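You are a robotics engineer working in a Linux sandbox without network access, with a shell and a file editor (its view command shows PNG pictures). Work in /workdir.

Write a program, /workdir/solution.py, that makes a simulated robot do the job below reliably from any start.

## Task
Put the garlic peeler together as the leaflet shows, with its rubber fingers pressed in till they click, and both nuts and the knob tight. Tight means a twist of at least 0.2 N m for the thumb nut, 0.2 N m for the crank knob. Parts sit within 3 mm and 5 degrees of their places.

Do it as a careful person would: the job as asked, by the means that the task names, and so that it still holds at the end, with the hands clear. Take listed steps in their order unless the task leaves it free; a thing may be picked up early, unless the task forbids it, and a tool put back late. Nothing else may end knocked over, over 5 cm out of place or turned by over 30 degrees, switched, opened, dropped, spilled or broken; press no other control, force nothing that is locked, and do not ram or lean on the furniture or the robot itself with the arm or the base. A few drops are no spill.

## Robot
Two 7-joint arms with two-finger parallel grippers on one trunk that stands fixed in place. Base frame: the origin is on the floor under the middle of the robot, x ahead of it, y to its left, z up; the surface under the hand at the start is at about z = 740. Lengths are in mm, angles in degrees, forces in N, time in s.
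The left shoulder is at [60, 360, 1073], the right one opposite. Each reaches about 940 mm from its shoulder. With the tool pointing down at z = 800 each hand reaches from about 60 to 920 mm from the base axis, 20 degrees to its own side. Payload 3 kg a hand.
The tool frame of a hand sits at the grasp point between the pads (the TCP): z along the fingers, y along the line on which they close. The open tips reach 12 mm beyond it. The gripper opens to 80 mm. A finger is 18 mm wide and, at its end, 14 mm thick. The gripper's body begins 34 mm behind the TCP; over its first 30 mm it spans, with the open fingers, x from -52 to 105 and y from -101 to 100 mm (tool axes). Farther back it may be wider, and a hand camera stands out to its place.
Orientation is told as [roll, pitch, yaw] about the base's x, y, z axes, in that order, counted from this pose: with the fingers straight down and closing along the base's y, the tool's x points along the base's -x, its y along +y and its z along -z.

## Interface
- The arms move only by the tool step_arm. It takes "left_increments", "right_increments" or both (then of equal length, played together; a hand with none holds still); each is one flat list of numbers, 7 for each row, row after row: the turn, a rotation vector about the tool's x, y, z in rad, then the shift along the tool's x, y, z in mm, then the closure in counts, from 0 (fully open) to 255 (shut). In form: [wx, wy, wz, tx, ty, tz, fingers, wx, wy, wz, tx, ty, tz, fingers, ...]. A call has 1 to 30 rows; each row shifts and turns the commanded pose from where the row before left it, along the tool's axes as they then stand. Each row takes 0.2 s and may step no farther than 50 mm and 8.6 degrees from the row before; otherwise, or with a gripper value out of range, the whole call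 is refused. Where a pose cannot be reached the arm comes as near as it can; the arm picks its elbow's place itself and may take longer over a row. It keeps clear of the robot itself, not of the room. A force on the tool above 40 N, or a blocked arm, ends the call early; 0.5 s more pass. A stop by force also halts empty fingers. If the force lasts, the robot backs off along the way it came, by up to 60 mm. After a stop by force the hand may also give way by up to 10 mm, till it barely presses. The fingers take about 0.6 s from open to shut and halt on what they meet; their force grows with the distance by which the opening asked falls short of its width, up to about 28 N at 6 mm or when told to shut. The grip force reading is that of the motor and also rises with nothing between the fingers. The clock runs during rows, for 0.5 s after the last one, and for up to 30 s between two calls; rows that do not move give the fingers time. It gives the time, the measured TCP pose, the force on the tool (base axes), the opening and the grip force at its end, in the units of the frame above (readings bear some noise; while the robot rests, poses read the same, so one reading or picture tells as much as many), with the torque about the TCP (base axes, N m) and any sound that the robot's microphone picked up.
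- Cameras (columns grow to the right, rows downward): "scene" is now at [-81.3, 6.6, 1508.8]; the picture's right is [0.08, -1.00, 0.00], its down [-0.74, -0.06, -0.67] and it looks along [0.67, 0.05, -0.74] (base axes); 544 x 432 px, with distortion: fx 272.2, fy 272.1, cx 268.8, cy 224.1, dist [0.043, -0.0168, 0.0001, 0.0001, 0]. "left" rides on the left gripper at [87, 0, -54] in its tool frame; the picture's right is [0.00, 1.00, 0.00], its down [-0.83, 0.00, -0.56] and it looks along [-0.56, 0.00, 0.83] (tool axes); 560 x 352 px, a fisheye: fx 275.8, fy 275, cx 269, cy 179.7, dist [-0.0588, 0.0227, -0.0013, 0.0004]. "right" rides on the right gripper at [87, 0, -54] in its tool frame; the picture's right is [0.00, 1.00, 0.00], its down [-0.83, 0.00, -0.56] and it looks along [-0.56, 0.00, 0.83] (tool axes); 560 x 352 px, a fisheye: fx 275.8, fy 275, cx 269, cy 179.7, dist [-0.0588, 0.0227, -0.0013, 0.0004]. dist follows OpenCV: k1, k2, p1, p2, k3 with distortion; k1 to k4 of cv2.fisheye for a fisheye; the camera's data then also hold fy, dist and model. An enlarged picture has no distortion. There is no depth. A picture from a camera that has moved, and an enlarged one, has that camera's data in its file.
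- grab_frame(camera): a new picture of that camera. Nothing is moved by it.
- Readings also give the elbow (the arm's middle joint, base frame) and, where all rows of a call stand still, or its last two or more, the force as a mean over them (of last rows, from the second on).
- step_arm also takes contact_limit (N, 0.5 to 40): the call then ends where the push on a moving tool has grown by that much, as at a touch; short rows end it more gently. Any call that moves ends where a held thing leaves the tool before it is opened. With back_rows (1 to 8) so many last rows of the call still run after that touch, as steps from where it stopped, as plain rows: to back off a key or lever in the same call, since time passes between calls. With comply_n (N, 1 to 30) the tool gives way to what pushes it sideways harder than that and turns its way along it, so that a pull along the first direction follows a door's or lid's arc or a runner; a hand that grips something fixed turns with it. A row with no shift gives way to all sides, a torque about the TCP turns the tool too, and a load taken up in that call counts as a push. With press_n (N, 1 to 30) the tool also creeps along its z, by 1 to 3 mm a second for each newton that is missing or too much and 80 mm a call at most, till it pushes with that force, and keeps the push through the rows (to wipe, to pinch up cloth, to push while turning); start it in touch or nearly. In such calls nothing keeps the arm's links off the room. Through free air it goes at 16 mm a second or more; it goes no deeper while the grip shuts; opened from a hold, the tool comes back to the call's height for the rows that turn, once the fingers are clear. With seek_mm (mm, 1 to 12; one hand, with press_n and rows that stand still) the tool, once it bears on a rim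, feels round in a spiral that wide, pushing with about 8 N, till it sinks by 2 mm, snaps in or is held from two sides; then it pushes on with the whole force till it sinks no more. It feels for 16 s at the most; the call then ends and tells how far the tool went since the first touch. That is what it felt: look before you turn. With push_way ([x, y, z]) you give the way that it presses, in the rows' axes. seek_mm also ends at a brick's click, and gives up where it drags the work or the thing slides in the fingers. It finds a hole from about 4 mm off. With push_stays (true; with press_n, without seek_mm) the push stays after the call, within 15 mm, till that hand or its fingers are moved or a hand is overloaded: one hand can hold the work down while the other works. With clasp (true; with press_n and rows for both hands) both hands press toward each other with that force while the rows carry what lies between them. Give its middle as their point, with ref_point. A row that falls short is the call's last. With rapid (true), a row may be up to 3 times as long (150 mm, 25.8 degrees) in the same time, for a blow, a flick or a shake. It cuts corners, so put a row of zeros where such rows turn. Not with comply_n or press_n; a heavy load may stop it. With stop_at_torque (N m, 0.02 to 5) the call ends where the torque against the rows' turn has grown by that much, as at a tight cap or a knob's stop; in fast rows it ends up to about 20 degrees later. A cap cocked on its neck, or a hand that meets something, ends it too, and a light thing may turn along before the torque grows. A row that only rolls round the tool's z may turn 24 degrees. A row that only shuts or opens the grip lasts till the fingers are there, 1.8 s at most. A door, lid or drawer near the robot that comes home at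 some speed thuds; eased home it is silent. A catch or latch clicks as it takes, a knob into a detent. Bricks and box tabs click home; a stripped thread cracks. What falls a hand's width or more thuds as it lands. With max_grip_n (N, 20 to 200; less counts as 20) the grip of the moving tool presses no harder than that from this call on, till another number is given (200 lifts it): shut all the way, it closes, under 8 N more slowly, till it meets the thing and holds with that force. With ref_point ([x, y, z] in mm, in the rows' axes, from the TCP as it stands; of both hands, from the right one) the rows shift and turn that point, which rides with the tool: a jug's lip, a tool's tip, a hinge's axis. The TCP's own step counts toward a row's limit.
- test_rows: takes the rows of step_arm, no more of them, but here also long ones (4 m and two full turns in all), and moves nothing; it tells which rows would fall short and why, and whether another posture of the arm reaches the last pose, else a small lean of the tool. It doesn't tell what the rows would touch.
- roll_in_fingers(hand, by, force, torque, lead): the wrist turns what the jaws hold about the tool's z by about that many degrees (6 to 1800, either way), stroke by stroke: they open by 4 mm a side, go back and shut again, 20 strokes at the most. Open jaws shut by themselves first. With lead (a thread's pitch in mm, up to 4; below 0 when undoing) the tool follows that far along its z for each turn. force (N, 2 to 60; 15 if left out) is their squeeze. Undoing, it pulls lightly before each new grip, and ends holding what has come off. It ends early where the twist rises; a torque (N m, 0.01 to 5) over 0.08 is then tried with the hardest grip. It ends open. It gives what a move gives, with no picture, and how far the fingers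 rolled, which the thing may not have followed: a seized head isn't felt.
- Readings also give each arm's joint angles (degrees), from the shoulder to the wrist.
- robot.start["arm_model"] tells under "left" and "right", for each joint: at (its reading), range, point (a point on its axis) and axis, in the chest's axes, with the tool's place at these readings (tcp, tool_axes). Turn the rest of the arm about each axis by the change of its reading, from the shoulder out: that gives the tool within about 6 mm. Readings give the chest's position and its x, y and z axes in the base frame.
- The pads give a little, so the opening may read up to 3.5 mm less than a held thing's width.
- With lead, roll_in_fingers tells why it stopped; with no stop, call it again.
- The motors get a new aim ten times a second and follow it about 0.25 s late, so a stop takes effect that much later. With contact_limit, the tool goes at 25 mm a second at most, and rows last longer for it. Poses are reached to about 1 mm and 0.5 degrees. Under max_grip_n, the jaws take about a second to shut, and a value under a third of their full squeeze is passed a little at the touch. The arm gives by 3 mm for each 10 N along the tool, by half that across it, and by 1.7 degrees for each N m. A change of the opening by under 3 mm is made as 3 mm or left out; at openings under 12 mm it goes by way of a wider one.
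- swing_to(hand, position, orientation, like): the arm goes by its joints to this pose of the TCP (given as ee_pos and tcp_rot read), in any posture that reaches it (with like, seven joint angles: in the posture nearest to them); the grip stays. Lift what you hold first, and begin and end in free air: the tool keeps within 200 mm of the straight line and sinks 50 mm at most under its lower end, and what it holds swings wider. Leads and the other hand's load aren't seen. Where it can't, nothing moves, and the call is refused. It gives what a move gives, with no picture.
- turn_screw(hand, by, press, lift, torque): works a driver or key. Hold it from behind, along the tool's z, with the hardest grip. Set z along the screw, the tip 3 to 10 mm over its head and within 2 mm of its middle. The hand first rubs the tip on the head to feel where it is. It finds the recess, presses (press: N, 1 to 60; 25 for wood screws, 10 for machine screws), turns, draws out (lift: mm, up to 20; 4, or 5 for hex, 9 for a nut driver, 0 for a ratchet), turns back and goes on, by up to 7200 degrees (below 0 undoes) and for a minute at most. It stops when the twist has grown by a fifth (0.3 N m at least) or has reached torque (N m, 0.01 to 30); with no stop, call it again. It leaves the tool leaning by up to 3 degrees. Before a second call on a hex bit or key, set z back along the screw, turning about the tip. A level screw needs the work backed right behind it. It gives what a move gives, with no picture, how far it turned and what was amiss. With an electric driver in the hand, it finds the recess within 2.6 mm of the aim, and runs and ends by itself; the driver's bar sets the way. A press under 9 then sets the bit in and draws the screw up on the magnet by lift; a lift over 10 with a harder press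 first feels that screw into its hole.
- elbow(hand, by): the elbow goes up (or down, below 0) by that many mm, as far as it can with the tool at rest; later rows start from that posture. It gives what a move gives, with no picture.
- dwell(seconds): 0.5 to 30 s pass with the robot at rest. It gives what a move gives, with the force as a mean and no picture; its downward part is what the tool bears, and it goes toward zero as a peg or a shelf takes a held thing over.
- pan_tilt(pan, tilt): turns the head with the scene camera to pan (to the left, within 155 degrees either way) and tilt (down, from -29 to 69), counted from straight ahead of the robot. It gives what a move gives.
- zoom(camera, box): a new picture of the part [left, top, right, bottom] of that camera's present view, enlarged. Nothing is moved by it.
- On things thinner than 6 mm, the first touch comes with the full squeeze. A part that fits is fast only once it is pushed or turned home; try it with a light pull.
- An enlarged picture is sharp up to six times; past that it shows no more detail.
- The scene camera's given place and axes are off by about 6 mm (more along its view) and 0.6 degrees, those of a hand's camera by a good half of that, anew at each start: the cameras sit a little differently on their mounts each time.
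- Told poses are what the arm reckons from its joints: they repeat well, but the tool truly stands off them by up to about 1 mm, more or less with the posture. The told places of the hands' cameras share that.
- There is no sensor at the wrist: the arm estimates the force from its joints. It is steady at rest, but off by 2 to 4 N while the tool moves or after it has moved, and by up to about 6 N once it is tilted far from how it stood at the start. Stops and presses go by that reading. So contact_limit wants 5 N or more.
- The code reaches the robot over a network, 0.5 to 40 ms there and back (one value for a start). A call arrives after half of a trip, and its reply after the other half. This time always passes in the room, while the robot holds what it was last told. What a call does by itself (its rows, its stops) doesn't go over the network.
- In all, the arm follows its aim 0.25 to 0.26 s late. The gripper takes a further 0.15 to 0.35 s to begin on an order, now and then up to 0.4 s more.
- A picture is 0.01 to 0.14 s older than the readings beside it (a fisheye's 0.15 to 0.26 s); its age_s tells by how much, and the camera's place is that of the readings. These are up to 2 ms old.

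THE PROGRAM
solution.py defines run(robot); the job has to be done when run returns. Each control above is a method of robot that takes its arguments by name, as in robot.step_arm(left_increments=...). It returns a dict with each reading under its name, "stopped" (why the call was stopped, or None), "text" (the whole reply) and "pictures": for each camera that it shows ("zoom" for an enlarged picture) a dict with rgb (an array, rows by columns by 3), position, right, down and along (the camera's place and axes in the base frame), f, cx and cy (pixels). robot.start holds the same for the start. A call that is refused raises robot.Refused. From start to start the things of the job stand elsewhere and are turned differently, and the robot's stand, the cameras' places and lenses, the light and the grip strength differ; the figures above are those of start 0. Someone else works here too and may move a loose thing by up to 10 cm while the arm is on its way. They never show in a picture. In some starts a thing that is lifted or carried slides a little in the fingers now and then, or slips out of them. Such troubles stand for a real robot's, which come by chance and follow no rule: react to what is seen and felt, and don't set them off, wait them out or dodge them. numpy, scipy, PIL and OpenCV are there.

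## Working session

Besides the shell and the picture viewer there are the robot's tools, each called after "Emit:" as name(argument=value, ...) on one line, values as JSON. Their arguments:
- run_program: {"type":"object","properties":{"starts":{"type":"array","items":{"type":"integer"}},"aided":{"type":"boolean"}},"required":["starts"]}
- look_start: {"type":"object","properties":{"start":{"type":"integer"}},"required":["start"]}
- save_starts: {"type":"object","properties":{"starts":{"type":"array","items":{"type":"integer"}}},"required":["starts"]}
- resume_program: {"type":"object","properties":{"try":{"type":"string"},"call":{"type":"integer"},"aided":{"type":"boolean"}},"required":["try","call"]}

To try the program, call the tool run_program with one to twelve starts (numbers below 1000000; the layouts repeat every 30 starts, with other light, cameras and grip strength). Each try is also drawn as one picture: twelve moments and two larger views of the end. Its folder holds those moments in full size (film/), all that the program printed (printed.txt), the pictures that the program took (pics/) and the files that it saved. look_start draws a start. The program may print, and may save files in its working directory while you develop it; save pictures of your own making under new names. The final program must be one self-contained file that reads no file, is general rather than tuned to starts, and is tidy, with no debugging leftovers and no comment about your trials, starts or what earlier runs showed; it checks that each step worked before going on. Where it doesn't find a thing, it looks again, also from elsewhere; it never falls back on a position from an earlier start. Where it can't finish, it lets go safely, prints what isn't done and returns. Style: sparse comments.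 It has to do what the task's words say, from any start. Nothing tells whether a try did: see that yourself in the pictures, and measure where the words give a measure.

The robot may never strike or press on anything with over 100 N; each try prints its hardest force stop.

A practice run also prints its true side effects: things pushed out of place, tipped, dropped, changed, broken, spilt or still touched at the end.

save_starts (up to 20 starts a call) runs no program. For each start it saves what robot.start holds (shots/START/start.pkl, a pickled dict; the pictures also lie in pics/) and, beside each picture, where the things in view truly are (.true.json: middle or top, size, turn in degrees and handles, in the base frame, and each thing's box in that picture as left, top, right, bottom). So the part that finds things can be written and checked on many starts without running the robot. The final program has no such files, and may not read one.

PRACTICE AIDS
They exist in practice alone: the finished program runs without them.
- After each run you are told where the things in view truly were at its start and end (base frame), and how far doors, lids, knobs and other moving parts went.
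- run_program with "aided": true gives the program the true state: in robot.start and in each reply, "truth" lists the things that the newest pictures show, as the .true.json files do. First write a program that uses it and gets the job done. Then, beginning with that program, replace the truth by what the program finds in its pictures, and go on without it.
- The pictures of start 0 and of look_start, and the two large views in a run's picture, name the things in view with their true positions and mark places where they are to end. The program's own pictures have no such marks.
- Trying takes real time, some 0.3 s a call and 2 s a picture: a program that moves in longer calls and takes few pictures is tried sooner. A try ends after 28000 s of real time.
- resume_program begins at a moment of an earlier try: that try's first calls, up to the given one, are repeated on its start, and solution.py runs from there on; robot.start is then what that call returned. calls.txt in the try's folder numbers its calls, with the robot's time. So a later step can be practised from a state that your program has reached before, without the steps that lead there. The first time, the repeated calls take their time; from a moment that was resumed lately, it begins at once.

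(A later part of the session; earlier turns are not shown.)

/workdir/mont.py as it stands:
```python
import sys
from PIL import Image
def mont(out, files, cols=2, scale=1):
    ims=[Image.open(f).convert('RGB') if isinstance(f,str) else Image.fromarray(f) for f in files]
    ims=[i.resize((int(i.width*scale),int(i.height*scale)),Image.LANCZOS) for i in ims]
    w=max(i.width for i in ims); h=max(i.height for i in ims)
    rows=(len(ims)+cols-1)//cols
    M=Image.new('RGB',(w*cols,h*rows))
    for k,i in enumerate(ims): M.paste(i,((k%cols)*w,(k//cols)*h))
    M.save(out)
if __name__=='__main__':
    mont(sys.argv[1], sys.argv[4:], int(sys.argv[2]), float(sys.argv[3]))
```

Emit:
run_program(starts=[2,4,12,14], aided=true)

```text
start 2: the program ran to its end; ended at 1548 s after 853 calls; force stops 0; side effects: none; picture: runs/030_start2/film.png
truly, at the start (base frame, mm): peeler base middle [698.0, 56.0, 798.0], turned 96.0 degrees; skin pan middle [689.0, 339.0, 751.0], turned 68.0 degrees; peeler rotor middle [495.0, 260.0, 757.0], turned -90.0 degrees; drive shaft middle [484.0, -220.0, 790.0], turned -92.0 degrees; peeling drum middle [673.0, -175.0, 776.0], turned -90.0 degrees; bearing bar middle [562.0, 65.0, 757.0], turned -92.0 degrees; brass bush middle [465.0, 12.0, 749.0], turned -16.0 degrees; peeler crank middle [483.0, 433.0, 764.0], turned 157.0 degrees; rubber finger middle [402.0, -267.0, 747.0], turned -14.0 degrees; rubber finger middle [463.0, 76.0, 747.0], turned 136.0 degrees; rubber finger middle [579.0, -226.0, 747.0], turned 78.0 degrees; rubber finger middle [452.0, -300.0, 747.0], turned -144.0 degrees; rubber finger middle [397.0, 110.0, 747.0], turned -161.0 degrees; rubber finger middle [684.0, -283.0, 747.0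], turned -69.0 degrees; thumb nut middle [412.0, -204.0, 748.0], turned -80.0 degrees; thumb nut middle [408.0, 158.0, 748.0], turned -38.0 degrees
truly, at the end (base frame, mm): peeler base middle [698.0, 56.0, 798.0], turned 96.0 degrees; skin pan middle [692.0, 338.0, 751.0], turned 68.0 degrees; peeler rotor middle [495.0, 260.0, 757.0], turned -90.0 degrees; drive shaft middle [520.0, 10.0, 747.0], turned 14.0 degrees; peeling drum middle [673.0, -175.0, 776.0], turned -90.0 degrees; bearing bar middle [563.0, 64.0, 757.0], turned -91.0 degrees; brass bush middle [442.0, -9.0, 749.0], turned -113.0 degrees; peeler crank middle [561.0, 357.0, 764.0], turned -20.0 degrees; rubber finger middle [402.0, -267.0, 747.0], turned -14.0 degrees; rubber finger middle [457.0, 83.0, 747.0], turned -145.0 degrees; rubber finger middle [579.0, -226.0, 747.0], turned 78.0 degrees; rubber finger middle [452.0, -300.0, 747.0], turned -144.0 degrees; rubber finger middle [399.0, 102.0, 747.0], turned -75.0 degrees; rubber finger middle [684.0, -283.0, 747.0], turned -69.0 degrees; thumb nut middle [429.0, -52.0, 748.0], turned -34.0 degrees; thumb nut middle [426.0, 14.0, 748.0], turned -157.0 degrees
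held knob [ 0.   0.8 15.3] yaw 179.5 lean 179.7
RECOVERED knob [ 0.6  0.7 15.8] yaw 179.5 lean 179.6
held crank [ 4.  -0.5 13. ] yaw 179.6 lean 178.9
RECOVERED crank [ 4.7 -0.3 12.7] yaw -179.6 lean 178.9
held nut [ 0.2 -0.4 15.9] yaw -179.7 lean 179.6
RECOVERED nut [-0.4 -0.5 15.8] yaw -179.8 lean 179.1
held shaft [-0.5  0.4 59.4] yaw 179.8 lean 179.2
RECOVERED shaft [-0.7  0.4 62.4] yaw 0.2 lean 179.7
held nut [-0.1 -0.3 15.7] yaw 179.8 lean 179.9
RECOVERED nut [ 0.6  0.8 15.6] yaw 179.9 lean 179.8
held bush [ 0.1 -0.3 25.1] yaw -179.9 lean 179.9
Trouble: the bush is out of reach
RECOVERED bush [-0.3  0.8 24.7] yaw 179.8 lean 179.6
held knob [-0.8  0.9 15.8] yaw -180.0 lean 179.8
Trouble: the knob is out of reach
Trouble: the knob is out of reach
FAILED knob Traceback (most recent call last):
  File "solution.py", line 1923, in run
    job.persist(_traced(lambda: got.append(job.fetch(kind))))
    ~~~~~~~~~~~^^^^^^^^^^^^^^^^^^^^^^^^^^^^^^^^^^^^^^^^^^^^^^
  File "solution.py", line 1939, in _p2
    raise Trouble('giving up')
<run_path>.Trouble: giving up

held crank [ 3.7 -0.2 13.3] yaw -179.3 lean 178.6
RECOVERED crank [ 3.4 -0.5 13.2] yaw 179.3 lean 179.0
held nut [-0.7  0.9 15.7] yaw -180.0 lean 179.9
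RECOVERED nut [-0.3  0.8 16.3] yaw 179.8 lean 179.6

start 4: the program ran to its end; ended at 1403 s after 719 calls; force stops 0; side effects: none; picture: runs/030_start4/film.png
truly, at the start (base frame, mm): peeler base middle [699.0, 49.0, 798.0], turned -91.0 degrees; skin pan middle [688.0, 321.0, 751.0], turned -170.0 degrees; peeler rotor middle [484.0, 280.0, 757.0], turned 92.0 degrees; drive shaft middle [490.0, -247.0, 790.0], turned -90.0 degrees; peeling drum middle [663.0, -177.0, 776.0], turned -8.0 degrees; bearing bar middle [578.0, 52.0, 757.0], turned -89.0 degrees; brass bush middle [435.0, 145.0, 749.0], turned 74.0 degrees; peeler crank middle [633.0, 532.0, 764.0], turned 96.0 degrees; rubber finger middle [549.0, -180.0, 747.0], turned -108.0 degrees; rubber finger middle [397.0, -161.0, 747.0], turned -25.0 degrees; rubber finger middle [406.0, -84.0, 747.0], turned -37.0 degrees; rubber finger middle [511.0, 5.0, 747.0], turned -81.0 degrees; rubber finger middle [637.0, -286.0, 747.0], turned 155.0 degrees; rubber finger middle [432.0, 9.0, 747.0], turned 32.0 degrees; thumb nut middle [487.0, 64.0, 748.0], turned -167.0 degrees; thumb nut middle [497.0, -51.0, 748.0], turned 49.0 degrees
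truly, at the end (base frame, mm): peeler base middle [699.0, 49.0, 798.0], turned -91.0 degrees; skin pan middle [707.0, 315.0, 751.0], turned -171.0 degrees; peeler rotor middle [484.0, 280.0, 757.0], turned 92.0 degrees; drive shaft middle [480.0, -332.0, 747.0], turned 64.0 degrees; peeling drum middle [690.0, -181.0, 776.0], turned 9.0 degrees; bearing bar middle [578.0, 52.0, 757.0], turned -89.0 degrees; brass bush middle [420.0, 61.0, 749.0], turned -75.0 degrees; peeler crank middle [500.0, 90.0, 753.0], turned -74.0 degrees; rubber finger middle [549.0, -180.0, 747.0], turned -108.0 degrees; rubber finger middle [397.0, -161.0, 747.0], turned -25.0 degrees; rubber finger middle [406.0, -84.0, 747.0], turned -37.0 degrees; rubber finger middle [511.0, 5.0, 747.0], turned -81.0 degrees; rubber finger middle [637.0, -286.0, 747.0], turned 155.0 degrees; rubber finger middle [432.0, 9.0, 747.0], turned 32.0 degrees; thumb nut middle [583.0, 344.0, 748.0], turned -106.0 degrees; thumb nut middle [419.0, -454.0, 754.0], turned 93.0 degrees
held knob [ 0.1  1.  16.1] yaw -179.7 lean 179.4
Trouble: the knob is not where it was
Trouble: the knob is not where it was
FAILED knob Traceback (most recent call last):
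  File "solution.py", line 1923, in run
    job.persist(_traced(lambda: got.append(job.fetch(kind))))
    ~~~~~~~~~~~^^^^^^^^^^^^^^^^^^^^^^^^^^^^^^^^^^^^^^^^^^^^^^
  File "solution.py", line 1939, in _p2
    raise Trouble('giving up')
<run_path>.Trouble: giving up

held nut [-0.3 -0.4 15.9] yaw 179.9 lean 179.5
RECOVERED nut [ 0.9 -0.3 15.9] yaw -180.0 lean 179.6
held crank [ 1.5 -0.1 13.2] yaw -179.9 lean 179.9
Trouble: the crank is out of reach
Trouble: the crank is out of reach
FAILED crank Traceback (most recent call last):
  File "solution.py", line 1923, in run
    job.persist(_traced(lambda: got.append(job.fetch(kind))))
    ~~~~~~~~~~~^^^^^^^^^^^^^^^^^^^^^^^^^^^^^^^^^^^^^^^^^^^^^^
  File "solution.py", line 1939, in _p2
    raise Trouble('giving up')
<run_path>.Trouble: giving up

held shaft [ 0.6 -0.3 58.4] yaw 179.0 lean 179.6
Trouble: the shaft is not where it was
Trouble: the shaft is out of reach
FAILED shaft Traceback (most recent call last):
  File "solution.py", line 1923, in run
    job.persist(_traced(lambda: got.append(job.fetch(kind))))
    ~~~~~~~~~~~^^^^^^^^^^^^^^^^^^^^^^^^^^^^^^^^^^^^^^^^^^^^^^
  File "solution.py", line 1939, in _p2
    raise Trouble('giving up')
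<run_path>.Trouble: giving up

held bush [-0.7  0.9 24.2] yaw -179.9 lean 179.8
Trouble: the bush is not where it was
Trouble: the bush is not where it was
FAILED bush Traceback (most recent call last):
  File "solution.py", line 1923, in run
    job.persist(_traced(lambda: got.append(job.fetch(kind))))
    ~~~~~~~~~~~^^^^^^^^^^^^^^^^^^^^^^^^^^^^^^^^^^^^^^^^^^^^^^
  File "solution.py", line 1939, in _p2
    raise Trouble('giving up')
<run_path>.Trouble: giving up

held nut [ 0.2 -0.4 15.5] yaw -179.8 lean 178.9
RECOVERED nut [ 0.2 -0.5 15.6] yaw -179.7 lean 178.1
held knob [-0.   0.6 15.9] yaw -179.9 lean 179.4
RECOVERED knob [ 0.6 -0.4 15.8] yaw 179.7 lean 178.1
held nut [-0.6 -0.4 15.3] yaw -179.6 lean 178.6
FAILED nut ^^^^^^^^^^^^^^^
  File "solution.py", line 1897, in _trav
    try: _travel(self,goal)
         ~~~~~~~^^^^^^^^^^^
  File "solution.py", line 940, in travel
    raise Trouble(f'the {self.side} arm ' + ('falls short' if free else 'was stopped on its way'))
<run_path>.Trouble: the left arm falls short

no free hands

start 12: the program ran to its end; ended at 1533 s after 759 calls; force stops 0; side effects: none; picture: runs/030_start12/film.png
truly, at the start (base frame, mm): peeler base middle [607.0, 40.0, 798.0], turned -76.0 degrees; skin pan middle [723.0, 309.0, 751.0], turned 76.0 degrees; peeler rotor middle [355.0, 173.0, 757.0], turned -179.0 degrees; drive shaft middle [390.0, -297.0, 790.0], turned -90.0 degrees; peeling drum middle [601.0, -353.0, 776.0], turned -21.0 degrees; bearing bar middle [471.0, 8.0, 757.0], turned -92.0 degrees; brass bush middle [533.0, -177.0, 749.0], turned -35.0 degrees; peeler crank middle [409.0, 389.0, 764.0], turned -80.0 degrees; rubber finger middle [322.0, 65.0, 747.0], turned 13.0 degrees;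 rubber finger middle [486.0, -334.0, 747.0], turned -180.0 degrees; rubber finger middle [303.0, -95.0, 747.0], turned 166.0 degrees; rubber finger middle [454.0, -382.0, 747.0], turned 65.0 degrees; rubber finger middle [441.0, -308.0, 747.0], turned 78.0 degrees; rubber finger middle [352.0, -356.0, 747.0], turned 35.0 degrees; thumb nut middle [462.0, 246.0, 748.0], turned -37.0 degrees; thumb nut middle [589.0, -144.0, 748.0], turned 124.0 degrees
truly, at the end (base frame, mm): 
held nut [-0.   0.1 16. ] yaw 179.7 lean 179.9
RECOVERED nut [-0.4 -0.1 15.6] yaw -179.4 lean 179.4
held crank [ 1.7  0.3 13.4] yaw 179.6 lean 179.5
Trouble: the crank is out of reach
Trouble: the crank is out of reach
FAILED crank Traceback (most recent call last):
  File "solution.py", line 1923, in run
    job.persist(_traced(lambda: got.append(job.fetch(kind))))
    ~~~~~~~~~~~^^^^^^^^^^^^^^^^^^^^^^^^^^^^^^^^^^^^^^^^^^^^^^
  File "solution.py", line 1939, in _p2
    raise Trouble('giving up')
<run_path>.Trouble: giving up

held nut [ 0.2 -0.  15.8] yaw -179.4 lean 179.0
RECOVERED nut [-0.4  0.2 14.9] yaw -180.0 lean 180.0
held knob [-0.7  0.5 16.1] yaw -179.9 lean 179.7
RECOVERED knob [ 0.3  0.5 14.9] yaw 179.8 lean 179.8
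held shaft [ 0.2 -0.1 59.9] yaw -150.1 lean 179.4
Trouble: the shaft is not where it was
Trouble: the shaft is out of reach
FAILED shaft Traceback (most recent call last):
  File "solution.py", line 1923, in run
    job.persist(_traced(lambda: got.append(job.fetch(kind))))
    ~~~~~~~~~~~^^^^^^^^^^^^^^^^^^^^^^^^^^^^^^^^^^^^^^^^^^^^^^
  File "solution.py", line 1939, in _p2
    raise Trouble('giving up')
<run_path>.Trouble: giving up

held bush [-0.2  0.5 23.8] yaw 179.8 lean 179.9
Trouble: the bush is not where it was
RECOVERED bush [-0.1  0.1 24.1] yaw 179.9 lean 179.7
held nut [-0.2  0.4 16.1] yaw 179.7 lean 179.5
Trouble: the nut is not where it was
Trouble: the nut is not where it was
FAILED nut Traceback (most recent call last):
  File "solution.py", line 1923, in run
    job.persist(_traced(lambda: got.append(job.fetch(kind))))
    ~~~~~~~~~~~^^^^^^^^^^^^^^^^^^^^^^^^^^^^^^^^^^^^^^^^^^^^^^
  File "solution.py", line 1939, in _p2
    raise Trouble('giving up')
<run_path>.Trouble: giving up

Trouble: the crank is not where it was
Trouble: a crank is not to be seen
FAILED crank Traceback (most recent call last):
  File "solution.py", line 1915, in run
    job.persist(_traced(lambda: got.append(job.fetch(kind))))
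    ~~~~~~~~~~~^^^^^^^^^^^^^^^^^^^^^^^^^^^^^^^^^^^^^^^^^^^^^^
  File "solution.py", line 1939, in _p2
    raise Trouble('giving up')
<run_path>.Trouble: giving up

start 14: the program ran to its end; ended at 1572 s after 834 calls; force stops 0; side effects: none; picture: runs/030_start14/film.png
truly, at the start (base frame, mm): peeler base middle [684.0, -71.0, 798.0], turned -85.0 degrees; skin pan middle [750.0, 175.0, 751.0], turned 60.0 degrees; peeler rotor middle [526.0, 172.0, 757.0], turned -87.0 degrees; drive shaft middle [526.0, -384.0, 790.0], turned -88.0 degrees; peeling drum middle [671.0, -287.0, 776.0], turned -97.0 degrees; bearing bar middle [556.0, -51.0, 757.0], turned -94.0 degrees; brass bush middle [423.0, 269.0, 749.0], turned -50.0 degrees; peeler crank middle [583.0, 370.0, 764.0], turned -66.0 degrees; rubber finger middle [419.0, -323.0, 747.0], turned 148.0 degrees; rubber finger middle [467.0, -161.0, 747.0], turned 3.0 degrees; rubber finger middle [642.0, -401.0, 747.0], turned -93.0 degrees; rubber finger middle [490.0, -1.0, 747.0], turned 69.0 degrees; rubber finger middle [505.0, -151.0, 747.0], turned 89.0 degrees; rubber finger middle [394.0, -215.0, 747.0], turned -40.0 degrees; thumb nut middle [427.0, -273.0, 748.0], turned -84.0 degrees; thumb nut middle [414.0, -135.0, 748.0], turned -178.0 degrees
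truly, at the end (base frame, mm): peeler base middle [684.0, -71.0, 798.0], turned -85.0 degrees; skin pan middle [750.0, 175.0, 751.0], turned 60.0 degrees; peeler rotor middle [526.0, 172.0, 757.0], turned -87.0 degrees; drive shaft middle [499.0, -62.0, 756.0], turned -103.0 degrees; peeling drum middle [671.0, -287.0, 776.0], turned -97.0 degrees; bearing bar middle [557.0, -51.0, 757.0], turned -94.0 degrees; brass bush middle [415.0, 9.0, 752.0], turned 105.0 degrees; peeler crank middle [631.0, 210.0, 764.0], turned 91.0 degrees; rubber finger middle [419.0, -323.0, 747.0], turned 148.0 degrees; rubber finger middle [467.0, -161.0, 747.0], turned 3.0 degrees; rubber finger middle [642.0, -401.0, 747.0], turned -93.0 degrees; rubber finger middle [490.0, -1.0, 747.0], turned 69.0 degrees; rubber finger middle [505.0, -151.0, 747.0], turned 89.0 degrees; rubber finger middle [394.0, -215.0, 747.0], turned -40.0 degrees; thumb nut middle [448.0, -34.0, 754.0], turned 136.0 degrees; thumb nut middle [451.0, -98.0, 754.0], turned -179.0 degrees
held nut [ 0.3  0.8 16.3] yaw 179.6 lean 179.7
RECOVERED nut [ 0.1  0.8 15.6] yaw 179.5 lean 179.9
held shaft [ 0.6  0.2 59.2] yaw -179.9 lean 179.0
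Trouble: the shaft is not seen by the other hand
RECOVERED shaft [-0.4  0.5 61.2] yaw -0.0 lean 179.3
Trouble: the nut is not where it was
held nut [ 0.4  1.  15.4] yaw -179.8 lean 179.8
RECOVERED nut [-0.1  0.9 15. ] yaw -180.0 lean 179.9
held bush [ 1.1  1.  23.8] yaw 179.8 lean 180.0
Trouble: the bush is not where it was
Trouble: a bush is not to be seen
FAILED bush Traceback (most recent call last):
  File "solution.py", line 1923, in run
    job.persist(_traced(lambda: got.append(job.fetch(kind))))
    ~~~~~~~~~~~^^^^^^^^^^^^^^^^^^^^^^^^^^^^^^^^^^^^^^^^^^^^^^
  File "solution.py", line 1939, in _p2
    raise Trouble('giving up')
<run_path>.Trouble: giving up

held crank [ 2.6 -0.1 13.1] yaw 179.9 lean 179.4
RECOVERED crank [ 3.1  0.  13.7] yaw -179.7 lean 179.5
held knob [ 0.2  0.1 15.5] yaw 179.9 lean 179.7
RECOVERED knob [ 0.9  0.8 14.8] yaw 179.8 lean 179.8
Trouble: the nut is not where it was
held nut [-0.   0.9 16.2] yaw -179.9 lean 179.6
Trouble: the nut is not where it was
RECOVERED nut [ 1.   0.7 15.6] yaw -179.5 lean 179.0
Trouble: the shaft is out of reach
Trouble: the shaft is not where it was
FAILED shaft Traceback (most recent call last):
  File "solution.py", line 1915, in run
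    job.persist(_traced(lambda: got.append(job.fetch(kind))))
    ~~~~~~~~~~~^^^^^^^^^^^^^^^^^^^^^^^^^^^^^^^^^^^^^^^^^^^^^^
  File "solution.py", line 1939, in _p2
    raise Trouble('giving up')
<run_path>.Trouble: giving up

held nut [ 0.7  1.  14.7] yaw 179.8 lean 179.5
Trouble: the nut is not where it was
Trouble: the nut is not where it was
FAILED nut Traceback (most recent call last):
  File "solution.py", line 1923, in run
    job.persist(_traced(lambda: got.append(job.fetch(kind))))
    ~~~~~~~~~~~^^^^^^^^^^^^^^^^^^^^^^^^^^^^^^^^^^^^^^^^^^^^^^
  File "solution.py", line 1939, in _p2
    raise Trouble('giving up')
<run_path>.Trouble: giving up
```

```bash
cd /workdir; cat dev/lg.py; cat dev/ov.py; ls runs/030_start2 | head -30; grep -n "== drop\|RECOVERED\|FAILED\|Trouble\|TRUTH\|grasp\|put down" runs/030_start2/log.txt | cut -c1-210 | sed -n '60,140p'
```

```text
import sys,glob,re
# lg.py RUN_startS [pattern before after]
d=sorted(glob.glob('/workdir/runs/%s'%sys.argv[1]))[0]; L=open(d+'/log.txt').read().split('\n')
def short(l):
    l=re.sub(r'stopped in row (\d+) \(\w+ hand\): the force on the tool changed by as much.*',r'CONTACT@\1',l)
    l=re.sub(r'stops so far: \d+ the hardest at \d+ N( \| )?','',l)
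    l=re.sub(r"'|; the commanded pose.*|push_way.*?\]|calibrate_| lean 0.0",'',l).replace('contact_limit: ','c').replace('share ','')
    return re.sub(' +',' ',l)[:int(sys.argv[5]) if len(sys.argv)>5 else 170]
b,a=(int(x) for x in sys.argv[3:5]) if len(sys.argv)>3 else (0,0)
last=-1
for i,l in enumerate(L):
    if re.search(sys.argv[2],l):
        if (a or b) and i-b>last+1: print('..')
        for k in range(max(i-b,last+1),min(len(L),i+a+1)): print(short(L[k])); last=k
import sys,glob; sys.path[:0]=['/workdir']
from mont import mont
d=sorted(glob.glob('/workdir/runs/%s*'%sys.argv[1]))[0]; ks=[]
for x in sys.argv[2:]:
    a,_,b=x.partition('-'); ks+=range(int(a),int(b or a)+1)
cols=2 if len(ks)<=4 else 3 if len(ks)<=6 else 4 if len(ks)<=12 else 5
mont('/workdir/v/a.png',['%s/o/%03d.jpg'%(d,k) for k in ks],cols,min(1,1500/560/cols))
calls.txt
film
film.png
log.txt
o
pics
printed.txt
solution.py
survey01.pkl
survey02.pkl
survey03.pkl
survey04.pkl
survey05.pkl
survey06.pkl
survey07.pkl
survey08.pkl
survey09.pkl
survey10.pkl
survey11.pkl
survey12.pkl
survey13.pkl
survey14.pkl
survey15.pkl
survey16.pkl
survey17.pkl
survey18.pkl
survey19.pkl
survey20.pkl
survey21.pkl
245:  TRUTH {'name': 'brass bush', 'centre': [481.0, 1.0, 799.0], 'yaw': 74.0, 'tilt': 115, 'foot_top_z': [778.0, 820.0]}
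248:  TRUTH {'name': 'brass bush', 'centre': [502.0, -5.0, 749.0], 'yaw': 31.0, 'tilt': 180, 'foot_top_z': [740.0, 758.0]}
249:  > put down at [471.   0. 763.]
261:  > grasp bush [501.  -4. 759.] w27.0/28.0 cost 0.0 gap 8.4
264:  TRUTH {'name': 'brass bush', 'centre': [450.0, 2.0, 749.0], 'yaw': 76.0, 'tilt': 180, 'foot_top_z': [740.0, 758.0]}
265:  > put down at [449.   1. 758.]
286:  > grasp bush [448.   2. 758.] w26.5/28.0 cost 1.7 gap -1.0
289:  > put down at [472.  -7. 763.]
304:  TRUTH {'name': 'brass bush', 'centre': [492.0, 18.0, 749.0], 'yaw': 121.0, 'tilt': 180, 'foot_top_z': [740.0, 758.0]}
305:  > grasp bush [490.  17. 758.] w26.3/28.0 cost 1.7 gap 3.3
308:  TRUTH {'name': 'brass bush', 'centre': [472.0, 3.0, 754.0], 'yaw': -90.0, 'tilt': 90, 'foot_top_z': [735.0, 773.0]}
309:  > put down at [471.  -0. 763.]
320:  > grasp bush [463.   1. 754.] w26.9/28.0 cost 0.6 gap 6.4
323:  TRUTH {'name': 'brass bush', 'centre': [452.0, 25.0, 754.0], 'yaw': 91.0, 'tilt': 90, 'foot_top_z': [736.0, 772.0]}
324:  > put down at [459.  31. 753.]
325:  !! Trouble('the bush is out of reach') fetch:1558 < <lambda>:1923
326:Trouble: the bush is out of reach
349:  > grasp bush [460.  24. 755.] w26.5/28.0 cost 1.7 gap 10.8
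352:  TRUTH {'name': 'brass bush', 'centre': [442.0, -9.0, 749.0], 'yaw': -113.0, 'tilt': 0, 'foot_top_z': [740.0, 758.0]}
353:  > put down at [446.  -4. 747.]
363:  > grasp bush [441.  -8. 740.] w26.5/28.0 cost 0.0 gap 26.4
365:RECOVERED bush [-0.3  0.8 24.7] yaw 179.8 lean 179.6
368:  > put down at [441.  -8. 740.]
371:== drop knob t 1162 real 1124
386:  > grasp knob [436. 123. 741.] w26.8/28.0 cost 0.8 gap 3.7
389:  > put down at [420.  60. 740.]
394:  > grasp knob [419.  60. 741.] w26.8/27.0 cost 0.0 gap 9.7
399:  !! Trouble('the knob is out of reach') make_room:1463 < set_aside:1442 < fetch:1549 < <lambda>:1923
400:Trouble: the knob is out of reach
403:  !! Trouble('the knob is out of reach') make_room:1463 < set_aside:1442 < fetch:1549 < <lambda>:1923
404:Trouble: the knob is out of reach
405:FAILED knob Traceback (most recent call last):
410:    raise Trouble('giving up')
411:<run_path>.Trouble: giving up
415:== drop crank t 1278 real 1263
422:  > grasp crank [510. 152. 740.] w25.6/25.2 cost 0.0 gap 3.5
425:  TRUTH {'name': 'peeler crank', 'centre': [520.0, 389.0, 851.0], 'yaw': -27.0, 'tilt': 55, 'foot_top_z': [798.0, 903.0]}
426:  TRUTH {'name': 'skin pan', 'centre': [692.0, 338.0, 751.0], 'yaw': 68.0, 'tilt': 0, 'foot_top_z': [740.0, 762.0]}
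427:  TRUTH {'name': 'peeler crank', 'centre': [560.0, 357.0, 764.0], 'yaw': -20.0, 'tilt': 0, 'foot_top_z': [740.0, 788.0]}
445:  > grasp crank [529. 367. 740.] w25.4/25.2 cost 0.0 gap 10.0
447:RECOVERED crank [ 3.4 -0.5 13.2] yaw 179.3 lean 179.0
450:  > put down at [529. 367. 740.]
458:== drop nut t 1449 real 1423
468:  > grasp nut [406. 158. 742.] w26.8/27.0 cost 0.0 gap 28.0
471:  TRUTH {'name': 'thumb nut', 'centre': [444.0, 4.0, 795.0], 'yaw': -126.0, 'tilt': 63, 'foot_top_z': [776.0, 814.0]}
472:  TRUTH {'name': 'thumb nut', 'centre': [426.0, 14.0, 748.0], 'yaw': -157.0, 'tilt': 0, 'foot_top_z': [740.0, 756.0]}
483:  > grasp nut [425.  14. 742.] w26.8/27.0 cost 0.0 gap 6.6
485:RECOVERED nut [-0.3  0.8 16.3] yaw 179.8 lean 179.6
488:  > put down at [425.  14. 742.]
491:== drop shaft t 1548 real 1535
```

```bash
cd /workdir; python dev/lg.py 030_start2 'knob is out of reach' 9 0 260 | sed -n '1,32p' | tail -22; echo; python dev/lg.py 030_start4 'Trouble:|== drop|TRUTH|things|RECOV' 0 0 200 | head -70
```

```text
..
 [176] r spot knob 0.92 d[-1.5 0.3 1.6] r[-0. 0. 0.] -> [419.4 60.5 741.4] yaw -0.1 lean 0.1
 [177] r spot knob 0.86 d[ 0.1 -0.1 -0.2] r[-0. 0. 0.1] -> [419.5 60.4 741.2] yaw 60.0 lean 0.1
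 both 0.87 d[-0. 0.1 -0. ] -> [419.5 60.4 741.2] yaw 59.9 lean 0.3
 #660 t1226 r {c9} p[419.9 60.2 757.0] e[0.1 -0.1 -0.3] F[1 0 1] w36.8 
 > grasp knob [419. 60. 741.] w26.8/27.0 cost 0.0 gap 9.7
 [178] r check_hold knob 0.94 d[-0.8 0.3 -0.1] r[-0.3 0.1 0. ] -> [418.3 61. 781. ] yaw 59.9 lean 0.4
held knob [-0.8 0.9 15.8] yaw -180.0 lean 179.8
 #674 t1253 dwell r {seconds: 0.5} p[250.4 -700.1 1100.6] e[0.4 -0.1 0.6] F[2 -1 1] w59.8 
 > things [(leaflet, [838, 99]), (base, [698, 56]), (bar, [562, 64]), (rails, [562, 64]), (block, [485, -157]), (rotor, [494, 259]), (pan, [688, 338]), (drum, [672, -175]), (shaft, [504, 52]), (finger, [574, -244]), (finger, [676, -263]), (finger, [467, -286])
 !! Trouble(the knob is out of reach) make_room:1463 < set_aside:1442 < fetch:1549 < <lambda>:1923
Trouble: the knob is out of reach
 #683 t1266 dwell r {seconds: 0.5} p[250.3 -700.1 1100.6] e[0.3 -0.1 0.6] F[2 -1 1] w59.8 
 > things [(leaflet, [838, 99]), (base, [698, 56]), (bar, [562, 64]), (rails, [562, 64]), (block, [485, -157]), (rotor, [494, 259]), (pan, [688, 338]), (drum, [672, -175]), (shaft, [504, 52]), (finger, [574, -244]), (finger, [676, -263]), (finger, [467, -286])
 !! Trouble(the knob is out of reach) make_room:1463 < set_aside:1442 < fetch:1549 < <lambda>:1923
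Trouble: the knob is out of reach

 > things [(leaflet, [855, -44]), (base, [699, 50]), (bar, [578, 52]), (rails, [578, 52]), (block, [489, -185]), (shaft, [489, -247]), (rotor, [483, 280]), (pan, [688, 321]), (drum, [663, -178]), (fin
== drop knob t 65 real 65
 > things [(leaflet, [855, -47]), (base, [700, 49]), (bar, [578, 52]), (rails, [578, 52]), (block, [489, -185]), (shaft, [489, -247]), (rotor, [483, 280]), (pan, [688, 321]), (drum, [664, -178]), (fin
 TRUTH {name: brass bush, centre: [420.0, 90.0, 749.0], yaw: 2.0, tilt: 0, foot_top_z: [740.0, 758.0]}
Trouble: the knob is not where it was
 > things [(leaflet, [855, -44]), (base, [700, 49]), (bar, [578, 52]), (rails, [578, 52]), (block, [489, -185]), (shaft, [489, -247]), (rotor, [483, 280]), (pan, [688, 321]), (drum, [664, -177]), (fin
Trouble: the knob is not where it was
<run_path>.Trouble: giving up
 > things [(leaflet, [855, -46]), (base, [700, 49]), (bar, [578, 52]), (rails, [578, 52]), (block, [489, -185]), (shaft, [489, -247]), (rotor, [483, 280]), (pan, [688, 321]), (drum, [663, -178]), (fin
== drop nut t 221 real 209
 TRUTH {name: thumb nut, centre: [443.0, 182.0, 797.0], yaw: -119.0, tilt: 63, foot_top_z: [778.0, 816.0]}
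 TRUTH {name: thumb nut, centre: [424.0, 182.0, 748.0], yaw: -121.0, tilt: 0, foot_top_z: [740.0, 756.0]}
 > things [(leaflet, [855, -44]), (base, [700, 49]), (bar, [578, 52]), (rails, [578, 52]), (block, [489, -185]), (shaft, [489, -247]), (rotor, [483, 280]), (pan, [687, 321]), (drum, [664, -178]), (fin
RECOVERED nut [ 0.9 -0.3 15.9] yaw -180.0 lean 179.6
 > things [(leaflet, [855, -44]), (base, [700, 49]), (bar, [578, 52]), (rails, [578, 52]), (block, [489, -185]), (shaft, [489, -247]), (rotor, [483, 280]), (pan, [687, 321]), (drum, [663, -178]), (fin
== drop crank t 314 real 287
 TRUTH {name: peeler crank, centre: [511.0, 394.0, 880.0], yaw: -19.0, tilt: 72, foot_top_z: [828.0, 932.0]}
 TRUTH {name: skin pan, centre: [707.0, 315.0, 751.0], yaw: -171.0, tilt: 0, foot_top_z: [740.0, 762.0]}
 TRUTH {name: peeler crank, centre: [539.0, 342.0, 753.0], yaw: -28.0, tilt: 87, foot_top_z: [736.0, 770.0]}
 > things [(leaflet, [855, -47]), (base, [700, 49]), (bar, [578, 52]), (rails, [578, 52]), (block, [489, -185]), (shaft, [489, -247]), (rotor, [483, 280]), (pan, [708, 316]), (drum, [664, -178]), (fin
Trouble: the crank is out of reach
 > things [(leaflet, [855, -47]), (base, [700, 49]), (bar, [578, 52]), (rails, [578, 52]), (block, [489, -185]), (shaft, [489, -247]), (rotor, [483, 280]), (pan, [708, 316]), (drum, [664, -177]), (fin
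Trouble: the crank is out of reach
<run_path>.Trouble: giving up
 > things [(leaflet, [855, -47]), (base, [700, 49]), (bar, [578, 52]), (rails, [578, 52]), (block, [489, -185]), (shaft, [489, -247]), (rotor, [484, 280]), (pan, [708, 316]), (drum, [663, -178]), (fin
== drop shaft t 438 real 430
 TRUTH {name: drive shaft, centre: [491.0, -247.0, 816.0], yaw: -90.0, tilt: 0, foot_top_z: [772.0, 860.0]}
 TRUTH {name: drive shaft, centre: [520.0, -366.0, 816.0], yaw: -26.0, tilt: 50, foot_top_z: [783.0, 850.0]}
 TRUTH {name: drive shaft, centre: [480.0, -332.0, 747.0], yaw: 64.0, tilt: 90, foot_top_z: [738.0, 756.0]}
 > things [(leaflet, [855, -44]), (base, [700, 49]), (bar, [578, 52]), (rails, [578, 52]), (block, [489, -185]), (rotor, [483, 280]), (pan, [708, 316]), (drum, [664, -177]), (shaft, [516, 387]), (fing
 TRUTH {name: peeler crank, centre: [499.0, 90.0, 792.0], yaw: -72.0, tilt: 90, foot_top_z: [777.0, 807.0]}
 TRUTH {name: peeler crank, centre: [500.0, 90.0, 753.0], yaw: -74.0, tilt: 87, foot_top_z: [736.0, 770.0]}
Trouble: the shaft is not where it was
 > things [(leaflet, [855, -44]), (base, [700, 49]), (bar, [578, 52]), (rails, [578, 52]), (block, [489, -185]), (rotor, [483, 280]), (pan, [708, 316]), (drum, [663, -178]), (shaft, [522, 140]), (fing
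Trouble: the shaft is out of reach
<run_path>.Trouble: giving up
 > things [(leaflet, [855, -44]), (base, [700, 49]), (bar, [578, 52]), (rails, [578, 52]), (block, [489, -185]), (rotor, [483, 280]), (pan, [708, 316]), (drum, [664, -178]), (shaft, [522, 141]), (fing
== drop bush t 600 real 606
 TRUTH {name: brass bush, centre: [671.0, 205.0, 805.0], yaw: -44.0, tilt: 50, foot_top_z: [786.0, 823.0]}
 TRUTH {name: brass bush, centre: [661.0, 210.0, 752.0], yaw: -54.0, tilt: 66, foot_top_z: [733.0, 772.0]}
 > things [(leaflet, [855, -44]), (base, [700, 49]), (bar, [578, 52]), (rails, [578, 52]), (block, [489, -185]), (rotor, [483, 280]), (pan, [708, 316]), (drum, [664, -177]), (shaft, [522, 140]), (fing
 TRUTH {name: brass bush, centre: [451.0, -31.0, 793.0], yaw: -56.0, tilt: 66, foot_top_z: [774.0, 813.0]}
 TRUTH {name: brass bush, centre: [451.0, -32.0, 752.0], yaw: -54.0, tilt: 65, foot_top_z: [733.0, 772.0]}
 TRUTH {name: brass bush, centre: [420.0, 60.0, 791.0], yaw: -117.0, tilt: 2, foot_top_z: [781.0, 801.0]}
 TRUTH {name: brass bush, centre: [420.0, 61.0, 749.0], yaw: -116.0, tilt: 0, foot_top_z: [740.0, 758.0]}
Trouble: the bush is not where it was
 > things [(leaflet, [855, -46]), (base, [700, 49]), (bar, [578, 52]), (rails, [578, 52]), (block, [489, -185]), (rotor, [483, 280]), (pan, [708, 316]), (drum, [663, -178]), (shaft, [522, 141]), (fing
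 TRUTH {name: brass bush, centre: [427.0, 59.0, 752.0], yaw: -12.0, tilt: 66, foot_top_z: [733.0, 771.0]}
 TRUTH {name: brass bush, centre: [421.0, 51.0, 752.0], yaw: -8.0, tilt: 66, foot_top_z: [733.0, 771.0]}
Trouble: the bush is not where it was
<run_path>.Trouble: giving up
 > things [(leaflet, [855, -47]), (base, [700, 49]), (bar, [578, 52]), (rails, [578, 52]), (block, [489, -185]), (rotor, [483, 280]), (pan, [709, 316]), (drum, [664, -178]), (shaft, [522, 140]), (fing
== drop nut t 996 real 1008
 TRUTH {name: thumb nut, centre: [424.0, -206.0, 817.0], yaw: -176.0, tilt: 55, foot_top_z: [798.0, 836.0]}
 TRUTH {name: thumb nut, centre: [415.0, -245.0, 754.0], yaw: -92.0, tilt: 80, foot_top_z: [734.0, 775.0]}
 TRUTH {name: thumb nut, centre: [417.0, -392.0, 754.0], yaw: 93.0, tilt: 90, foot_top_z: [736.0, 772.0]}
 TRUTH {name: thumb nut, centre: [419.0, -436.0, 754.0], yaw: -87.0, tilt: 90, foot_top_z: [736.0, 772.0]}
 TRUTH {name: thumb nut, centre: [419.0, -454.0, 754.0], yaw: 93.0, tilt: 90, foot_top_z: [739.0, 769.0]}
 > things [(leaflet, [855, -44]), (base, [700, 49]), (bar, [578, 52]), (rails, [578, 52]), (block, [489, -185]), (rotor, [483, 280]), (pan, [708, 316]), (drum, [663, -178]), (shaft, [522, 140]), (fing
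RECOVERED nut [ 0.2 -0.5 15.6] yaw -179.7 lean 178.1
 > things [(leaflet, [855, -44]), (base, [700, 49]), (bar, [578, 52]), (rails, [578, 52]), (block, [489, -185]), (rotor, [483, 280]), (pan, [708, 316]), (drum, [663, -178]), (shaft, [522, 141]), (fing
== drop knob t 1097 real 1123
 > things [(leaflet, [856, -48]), (base, [700, 49]), (bar, [578, 52]), (rails, [578, 52]), (block, [489, -185]), (rotor, [483, 280]), (pan, [709, 316]), (drum, [664, -177]), (shaft, [522, 140]), (fing
 TRUTH {name: peeling drum, centre: [690.0, -181.0, 776.0], yaw: 9.0, tilt: 0, foot_top_z: [740.0, 813.0]}
RECOVERED knob [ 0.6 -0.4 15.8] yaw 179.7 lean 178.1
 > things [(leaflet, [855, -47]), (base, [700, 49]), (bar, [578, 52]), (rails, [578, 52]), (block, [489, -185]), (rotor, [483, 280]), (pan, [708, 316]), (drum, [691, -181]), (shaft, [522, 140]), (fing
== drop nut t 1358 real 1392
 TRUTH {name: thumb nut, centre: [576.0, 355.0, 845.0], yaw: -123.0, tilt: 73, foot_top_z: [824.0, 866.0]}
 TRUTH {name: thumb nut, centre: [583.0, 344.0, 748.0], yaw: -106.0, tilt: 0, foot_top_z: [740.0, 757.0]}
<run_path>.Trouble: the left arm falls short
```

```bash
cd /workdir; python dev/lg.py 030_start4 'Trouble: the (knob|shaft|bush) is not where' 14 0 170 | grep -v "things\|dwell" | cut -c1-150 | head -90
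```

```text
..
 [24] r examine knob 0.28 d[-4.6 12.4 -2.2] r[-0.3 -0.7 14.2] -> [443.5 137.5 783.8] yaw 14.2 lean 179.2
 [25] r examine knob 0.23 d[-3.1 16.1 -4.9] r[-3.7 -2.4 -0.7] -> [442.9 139.7 762.2] yaw -0.7 lean 4.4
 [26] r spot bush 0.96 d[ 0.4 0.9 -0.3] r[ 0. -0. 0.] -> [433.7 146.7 739.7] yaw -0.4
 [27] r spot bush 0.98 d[-0.1 -0.4 0.2] r[ 0. -0. 0.] -> [433.6 146.2 739.9] yaw 149.6
 both 0.61 d[ 0.1 0.4 -0.1] -> [433.7 146.6 739.8] yaw 149.6
 #69 t141 r {c9} p[433.9 146.8 763.4] e[-0.3 -0.6 -0.5] F[1 -2 0] w36.8 
 > grasp bush [434. 147. 740.] w26.2/28.0 cost 0.0 gap 17.2
 #77 t157 r {c9} p[420.2 90.5 763.9] e[-0.2 0.3 2.0] F[-1 -2 4] w26.2 
 > lower left [ 0.2 0.5 -0.1] tilt 0.1 F[-0.9, -2.3, 4.2]
 TRUTH {name: brass bush, centre: [420.0, 90.0, 749.0], yaw: 2.0, tilt: 0, foot_top_z: [740.0, 758.0]}
 > put down at [420. 90. 740.]
 [28] l spot knob 0.45 d[ 0.9 -1.3 -0.6] r[ 0. -0. -2.8] -> [472.4 131.8 753. ] yaw -156.7 lean 89.4
 [29] l spot knob 0.33 d[-0.2 -0.5 0.7] r[ 0. -0. -3.7] -> [472.5 130.6 753.7] yaw -160.4 lean 89.4
 !! Lost(the knob is not where it was) spot:1284 < take:1338 < set_aside:1450 < fetch:1549 < <lambda>:1923
Trouble: the knob is not where it was
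..
 [31] r examine knob 0.57 d[-2.6 -0.2 0.5] r[ -3. 1. -64.7] -> [471. 132.8 753.9] yaw -154.7 lean 87.1
 [32] r examine knob 0.36 d[-2.6 2.2 -1.1] r[ 2.5 -3.1 -5.9] -> [464.7 130.9 757.8] yaw -6.0 lean 176.0
 [33] r examine knob 0.27 d[-1.3 4.7 -2.5] r[ -0.4 -0.6 -31.9] -> [464. 133. 737.5] yaw -31.9 lean 0.8
 [34] r examine knob 0.58 d[ 3.9 1.2 -7.9] r[ -3.2 0.4 -65.1] -> [471. 132.6 754.6] yaw -155.1 lean 87.2
 [35] r examine knob 0.31 d[ 3.9 -0.3 3.9] r[-0.1 1.2 23.6] -> [465.6 127.4 771.9] yaw 23.6 lean 178.8
 [36] r examine knob 0.23 d[ 4.4 0.7 -3. ] r[ 0.1 -1.4 17.7] -> [463.3 127.8 746. ] yaw 17.7 lean 1.4
 [37] r examine knob 0.58 d[ 10.2 3.2 -17.2] r[ -3.4 -0. -64.4] -> [470.8 133.3 754.3] yaw -154.5 lean 87.3
 [38] r examine knob 0.26 d[10.4 0.8 -2.7] r[ 0.9 2.3 29.7] -> [465.9 126.9 774.3] yaw 29.8 lean 177.6
 [39] r examine knob 0.21 d[ 9.8 0.4 -2.9] r[ -0.6 0.6 -29.1] -> [461.8 125.9 755.1] yaw -29.1 lean 0.8
 [40] r examine knob 0.35 d[16.7 0. 5.2] r[ 0.3 -0.6 -65. ] -> [470.8 128.5 786.3] yaw -155.0 lean 90.5
 [41] r examine knob 0.25 d[11.2 1.2 -1.1] r[ -0.5 3.2 -24.4] -> [460.3 125.9 784.9] yaw -24.4 lean 176.8
 [42] r examine knob 0.17 d[15.8 -2. -4.2] r[ 0.9 2.5 29.9] -> [460.9 122.1 762.8] yaw 30.0 lean 2.7
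 [43] r spot knob 0.43 d[ 0.3 0.7 -1.8] r[ 0. -0. 0.6] -> [471.3 133.4 752.8] yaw -154.6 lean 87.2
 !! Lost(the knob is not where it was) spot:1284 < measure:1319 < take:1330 < set_aside:1450 < fetch:1549 < <lambda>:1923
Trouble: the knob is not where it was
..
 TRUTH {name: peeler crank, centre: [500.0, 90.0, 753.0], yaw: -74.0, tilt: 87, foot_top_z: [736.0, 770.0]}
 > put down at [512. 129. 752.]
 #284 t570 elbow l {hand: left by: 400} p[498.4 54.6 796.5] e[0.5 -0.3 -0.5] F[0 0 2] w31.8 [26 27 8 129 -8 24 -122] 
 [100] l spot shaft 0.11 d[-11.8 -12.5 0. ] r[-0. 0. 30.] -> [498.8 352.3 749.1] yaw 1.6 lean 92.2
 [101] l spot shaft 0.00 d[-4.7 4.7 -0. ] r[ 0. -0. 1.8] -> [590.5 350.7 749.1] yaw 153.3 lean 92.2
 [102] l examine shaft 0.12 d[-16.7 -15.9 -1.4] r[-0.9 -0.4 11.3] -> [495. 341.4 745.4] yaw 11.3 lean 89.7
 [103] l examine shaft 0.19 d[-8.1 -0. -1.3] r[-0.6 0.9 -1.7] -> [515.2 347.8 738.7] yaw -1.7 lean 1.0
 [104] l examine shaft 0.24 d[-17.6 -19.7 -5.6] r[ 4. -2.9 -5.9] -> [485.9 346.9 748.3] yaw -6.0 lean 87.3
 [105] l examine shaft 0.12 d[-3.4 14.5 -2. ] r[ 0.8 0.9 30. ] -> [512.2 358.9 747. ] yaw 30.0 lean 1.2
 [106] l examine shaft 0.13 d[-12.4 -12.3 -0.8] r[ 0.6 -0. -13.2] -> [484.5 355.6 764.3] yaw -13.2 lean 90.1
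 [107] l examine shaft 0.14 d[13. -8.2 2.9] r[ -3.2 -0.4 -30.3] -> [521.5 329.1 761. ] yaw -30.3 lean 3.2
 [108] l examine shaft 0.20 d[-11.4 -6.9 -0. ] r[0.4 0.2 1.3] -> [476.8 345.5 774.2] yaw 1.3 lean 90.2
 [109] l examine shaft 0.28 d[-5.1 -2.5 1. ] r[-0.1 -0.7 14.7] -> [496.7 333. 768. ] yaw 14.7 lean 0.7
 !! Lost(the shaft is not where it was) spot:1284 < measure:1319 < take:1330 < fetch:1551 < <lambda>:1923
Trouble: the shaft is not where it was
..
 TRUTH {name: brass bush, centre: [420.0, 60.0, 791.0], yaw: -117.0, tilt: 2, foot_top_z: [781.0, 801.0]}
 #378 t739 r {c9} p[420.3 56.8 760.7] e[0.9 0.0 1.6] F[1 -1 0] w27.0 
 > lower left [ 0.5 -0.1 -0.9] tilt 0.2 F[1.4, -0.6, -0.3]
 TRUTH {name: brass bush, centre: [420.0, 61.0, 749.0], yaw: -116.0, tilt: 0, foot_top_z: [740.0, 758.0]}
 > put down at [420. 61. 743.]
 #382 t746 elbow r {hand: right by: 400} p[420.1 57.2 805.8] e[0.7 0.4 1.7] F[1 -1 0] w37.0 [32 28 20 131 56 8 -96] 
 #385 t755 elbow l {hand: left by: 400} p[250.8 698.3 1101.9] e[0.8 -1.7 1.9] F[-1 0 2] w36.5 [-45 -30 -14 143 -8 67 -24] 
 [124] l spot bush 0.76 d[-0.9 0.5 -3.1] r[-0. 0. 0.] -> [419.5 60.9 740.3] yaw -179.0 lean 2.1
 [125] l examine bush 0.29 d[4. 4.5 5.3] r[ -0.4 -1.8 168.1] -> [421.7 55.5 759.1] yaw 78.1 lean 88.7
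 [126] l examine bush 0.22 d[ 4.1 -2.4 -1.2] r[ -1.8 1.1 -116.3] -> [432.1 53.9 747.8] yaw 153.4 lean 66.4
 [127] l examine bush 0.34 d[-3.2 -0.2 9.7] r[ 1.1 2. -0.1] -> [420.2 59.9 767.7] yaw -0.1 lean 177.8
 [128] l examine bush 0.98 d[-2.4 -0.6 -1.1] r[-3. -3.7 0.2] -> [421. 59.3 738.9] yaw 0.3 lean 4.8
 [129] l spot bush 0.39 d[-0.2 0.7 0.2] r[ 0. 0. -0.] -> [420.8 60. 739.1] yaw -44.8 lean 4.8
 !! Lost(the bush is not where it was) spot:1284 < take:1338 < fetch:1551 < <lambda>:1923
Trouble: the bush is not where it was
..
 > grasp bush [426. 47. 748.] w26.5/28.0 cost 1.7 gap 12.7
 #483 t964 r {c9} p[420.3 57.1 760.6] e[-0.4 -0.7 0.9] F[1 -1 0] w26.5 
 > lower left [-0.2 -0.6 -0.6] tilt 0.3 F[1.0, -0.6, -0.4]
 > put down at [420. 60. 743.]
 #487 t969 elbow r {hand: right by: 400} p[420.4 57.3 805.5] e[-0.3 -0.5 0.8] F[2 -1 0] w36.5 [17 30 32 134 32 3 -79] 
 #489 t977 elbow l {hand: left by: 400} p[250.3 699.5 1101.1] e[0.3 -0.5 1.1] F[-1 -1 2] w37.2 [-164 66 124 139 -50 92 13] 
 [158] l spot bush 0.79 d[-0.7 0.7 -2.9] r[-0. 0. 0.] -> [419.2 60.4 740.3] yaw 179.5 lean 1.2
 [159] l examine bush 0.27 d[-3.8 2. 0.9] r[-1.5 -0.8 70.4] -> [406.4 64.5 754.7] yaw -19.6 lean 88.4
 [160] l examine bush 0.28 d[ 6.1 -1.8 1.1] r[ 0.7 -0.6 -109.1] -> [434. 54.9 750.4] yaw 161.0 lean 68.8
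 [161] l examine bush 0.18 d[-3.3 0.9 9.2] r[ 3.7 1.3 -0.1] -> [419.2 60. 767.2] yaw -0.1 lean 176.1
 [162] l examine bush 1.00 d[-2.1 -0.4 -1. ] r[-3.6 -3.9 0.2] -> [420.6 58.8 739.1] yaw 0.4 lean 5.3
 #492 t987 elbow l {hand: left by: 400} p[460.2 18.9 830.5] e[0.9 0.7 0.1] F[0 0 1] w37.2 [8 24 30 130 -25 32 13] 
 [163] l spot bush 0.37 d[0.3 0.6 0. ] r[0. 0. 0.] -> [420.9 59.4 739.1] yaw -44.8 lean 5.3
 !! Lost(the bush is not where it was) spot:1284 < take:1338 < fetch:1551 < <lambda>:1923
Trouble: the bush is not where it was
```

```bash
cd /workdir; python dev/ov.py 030_start4 28 29 31 43 100 124 128 129 162 163
```

```text
(no output)
```

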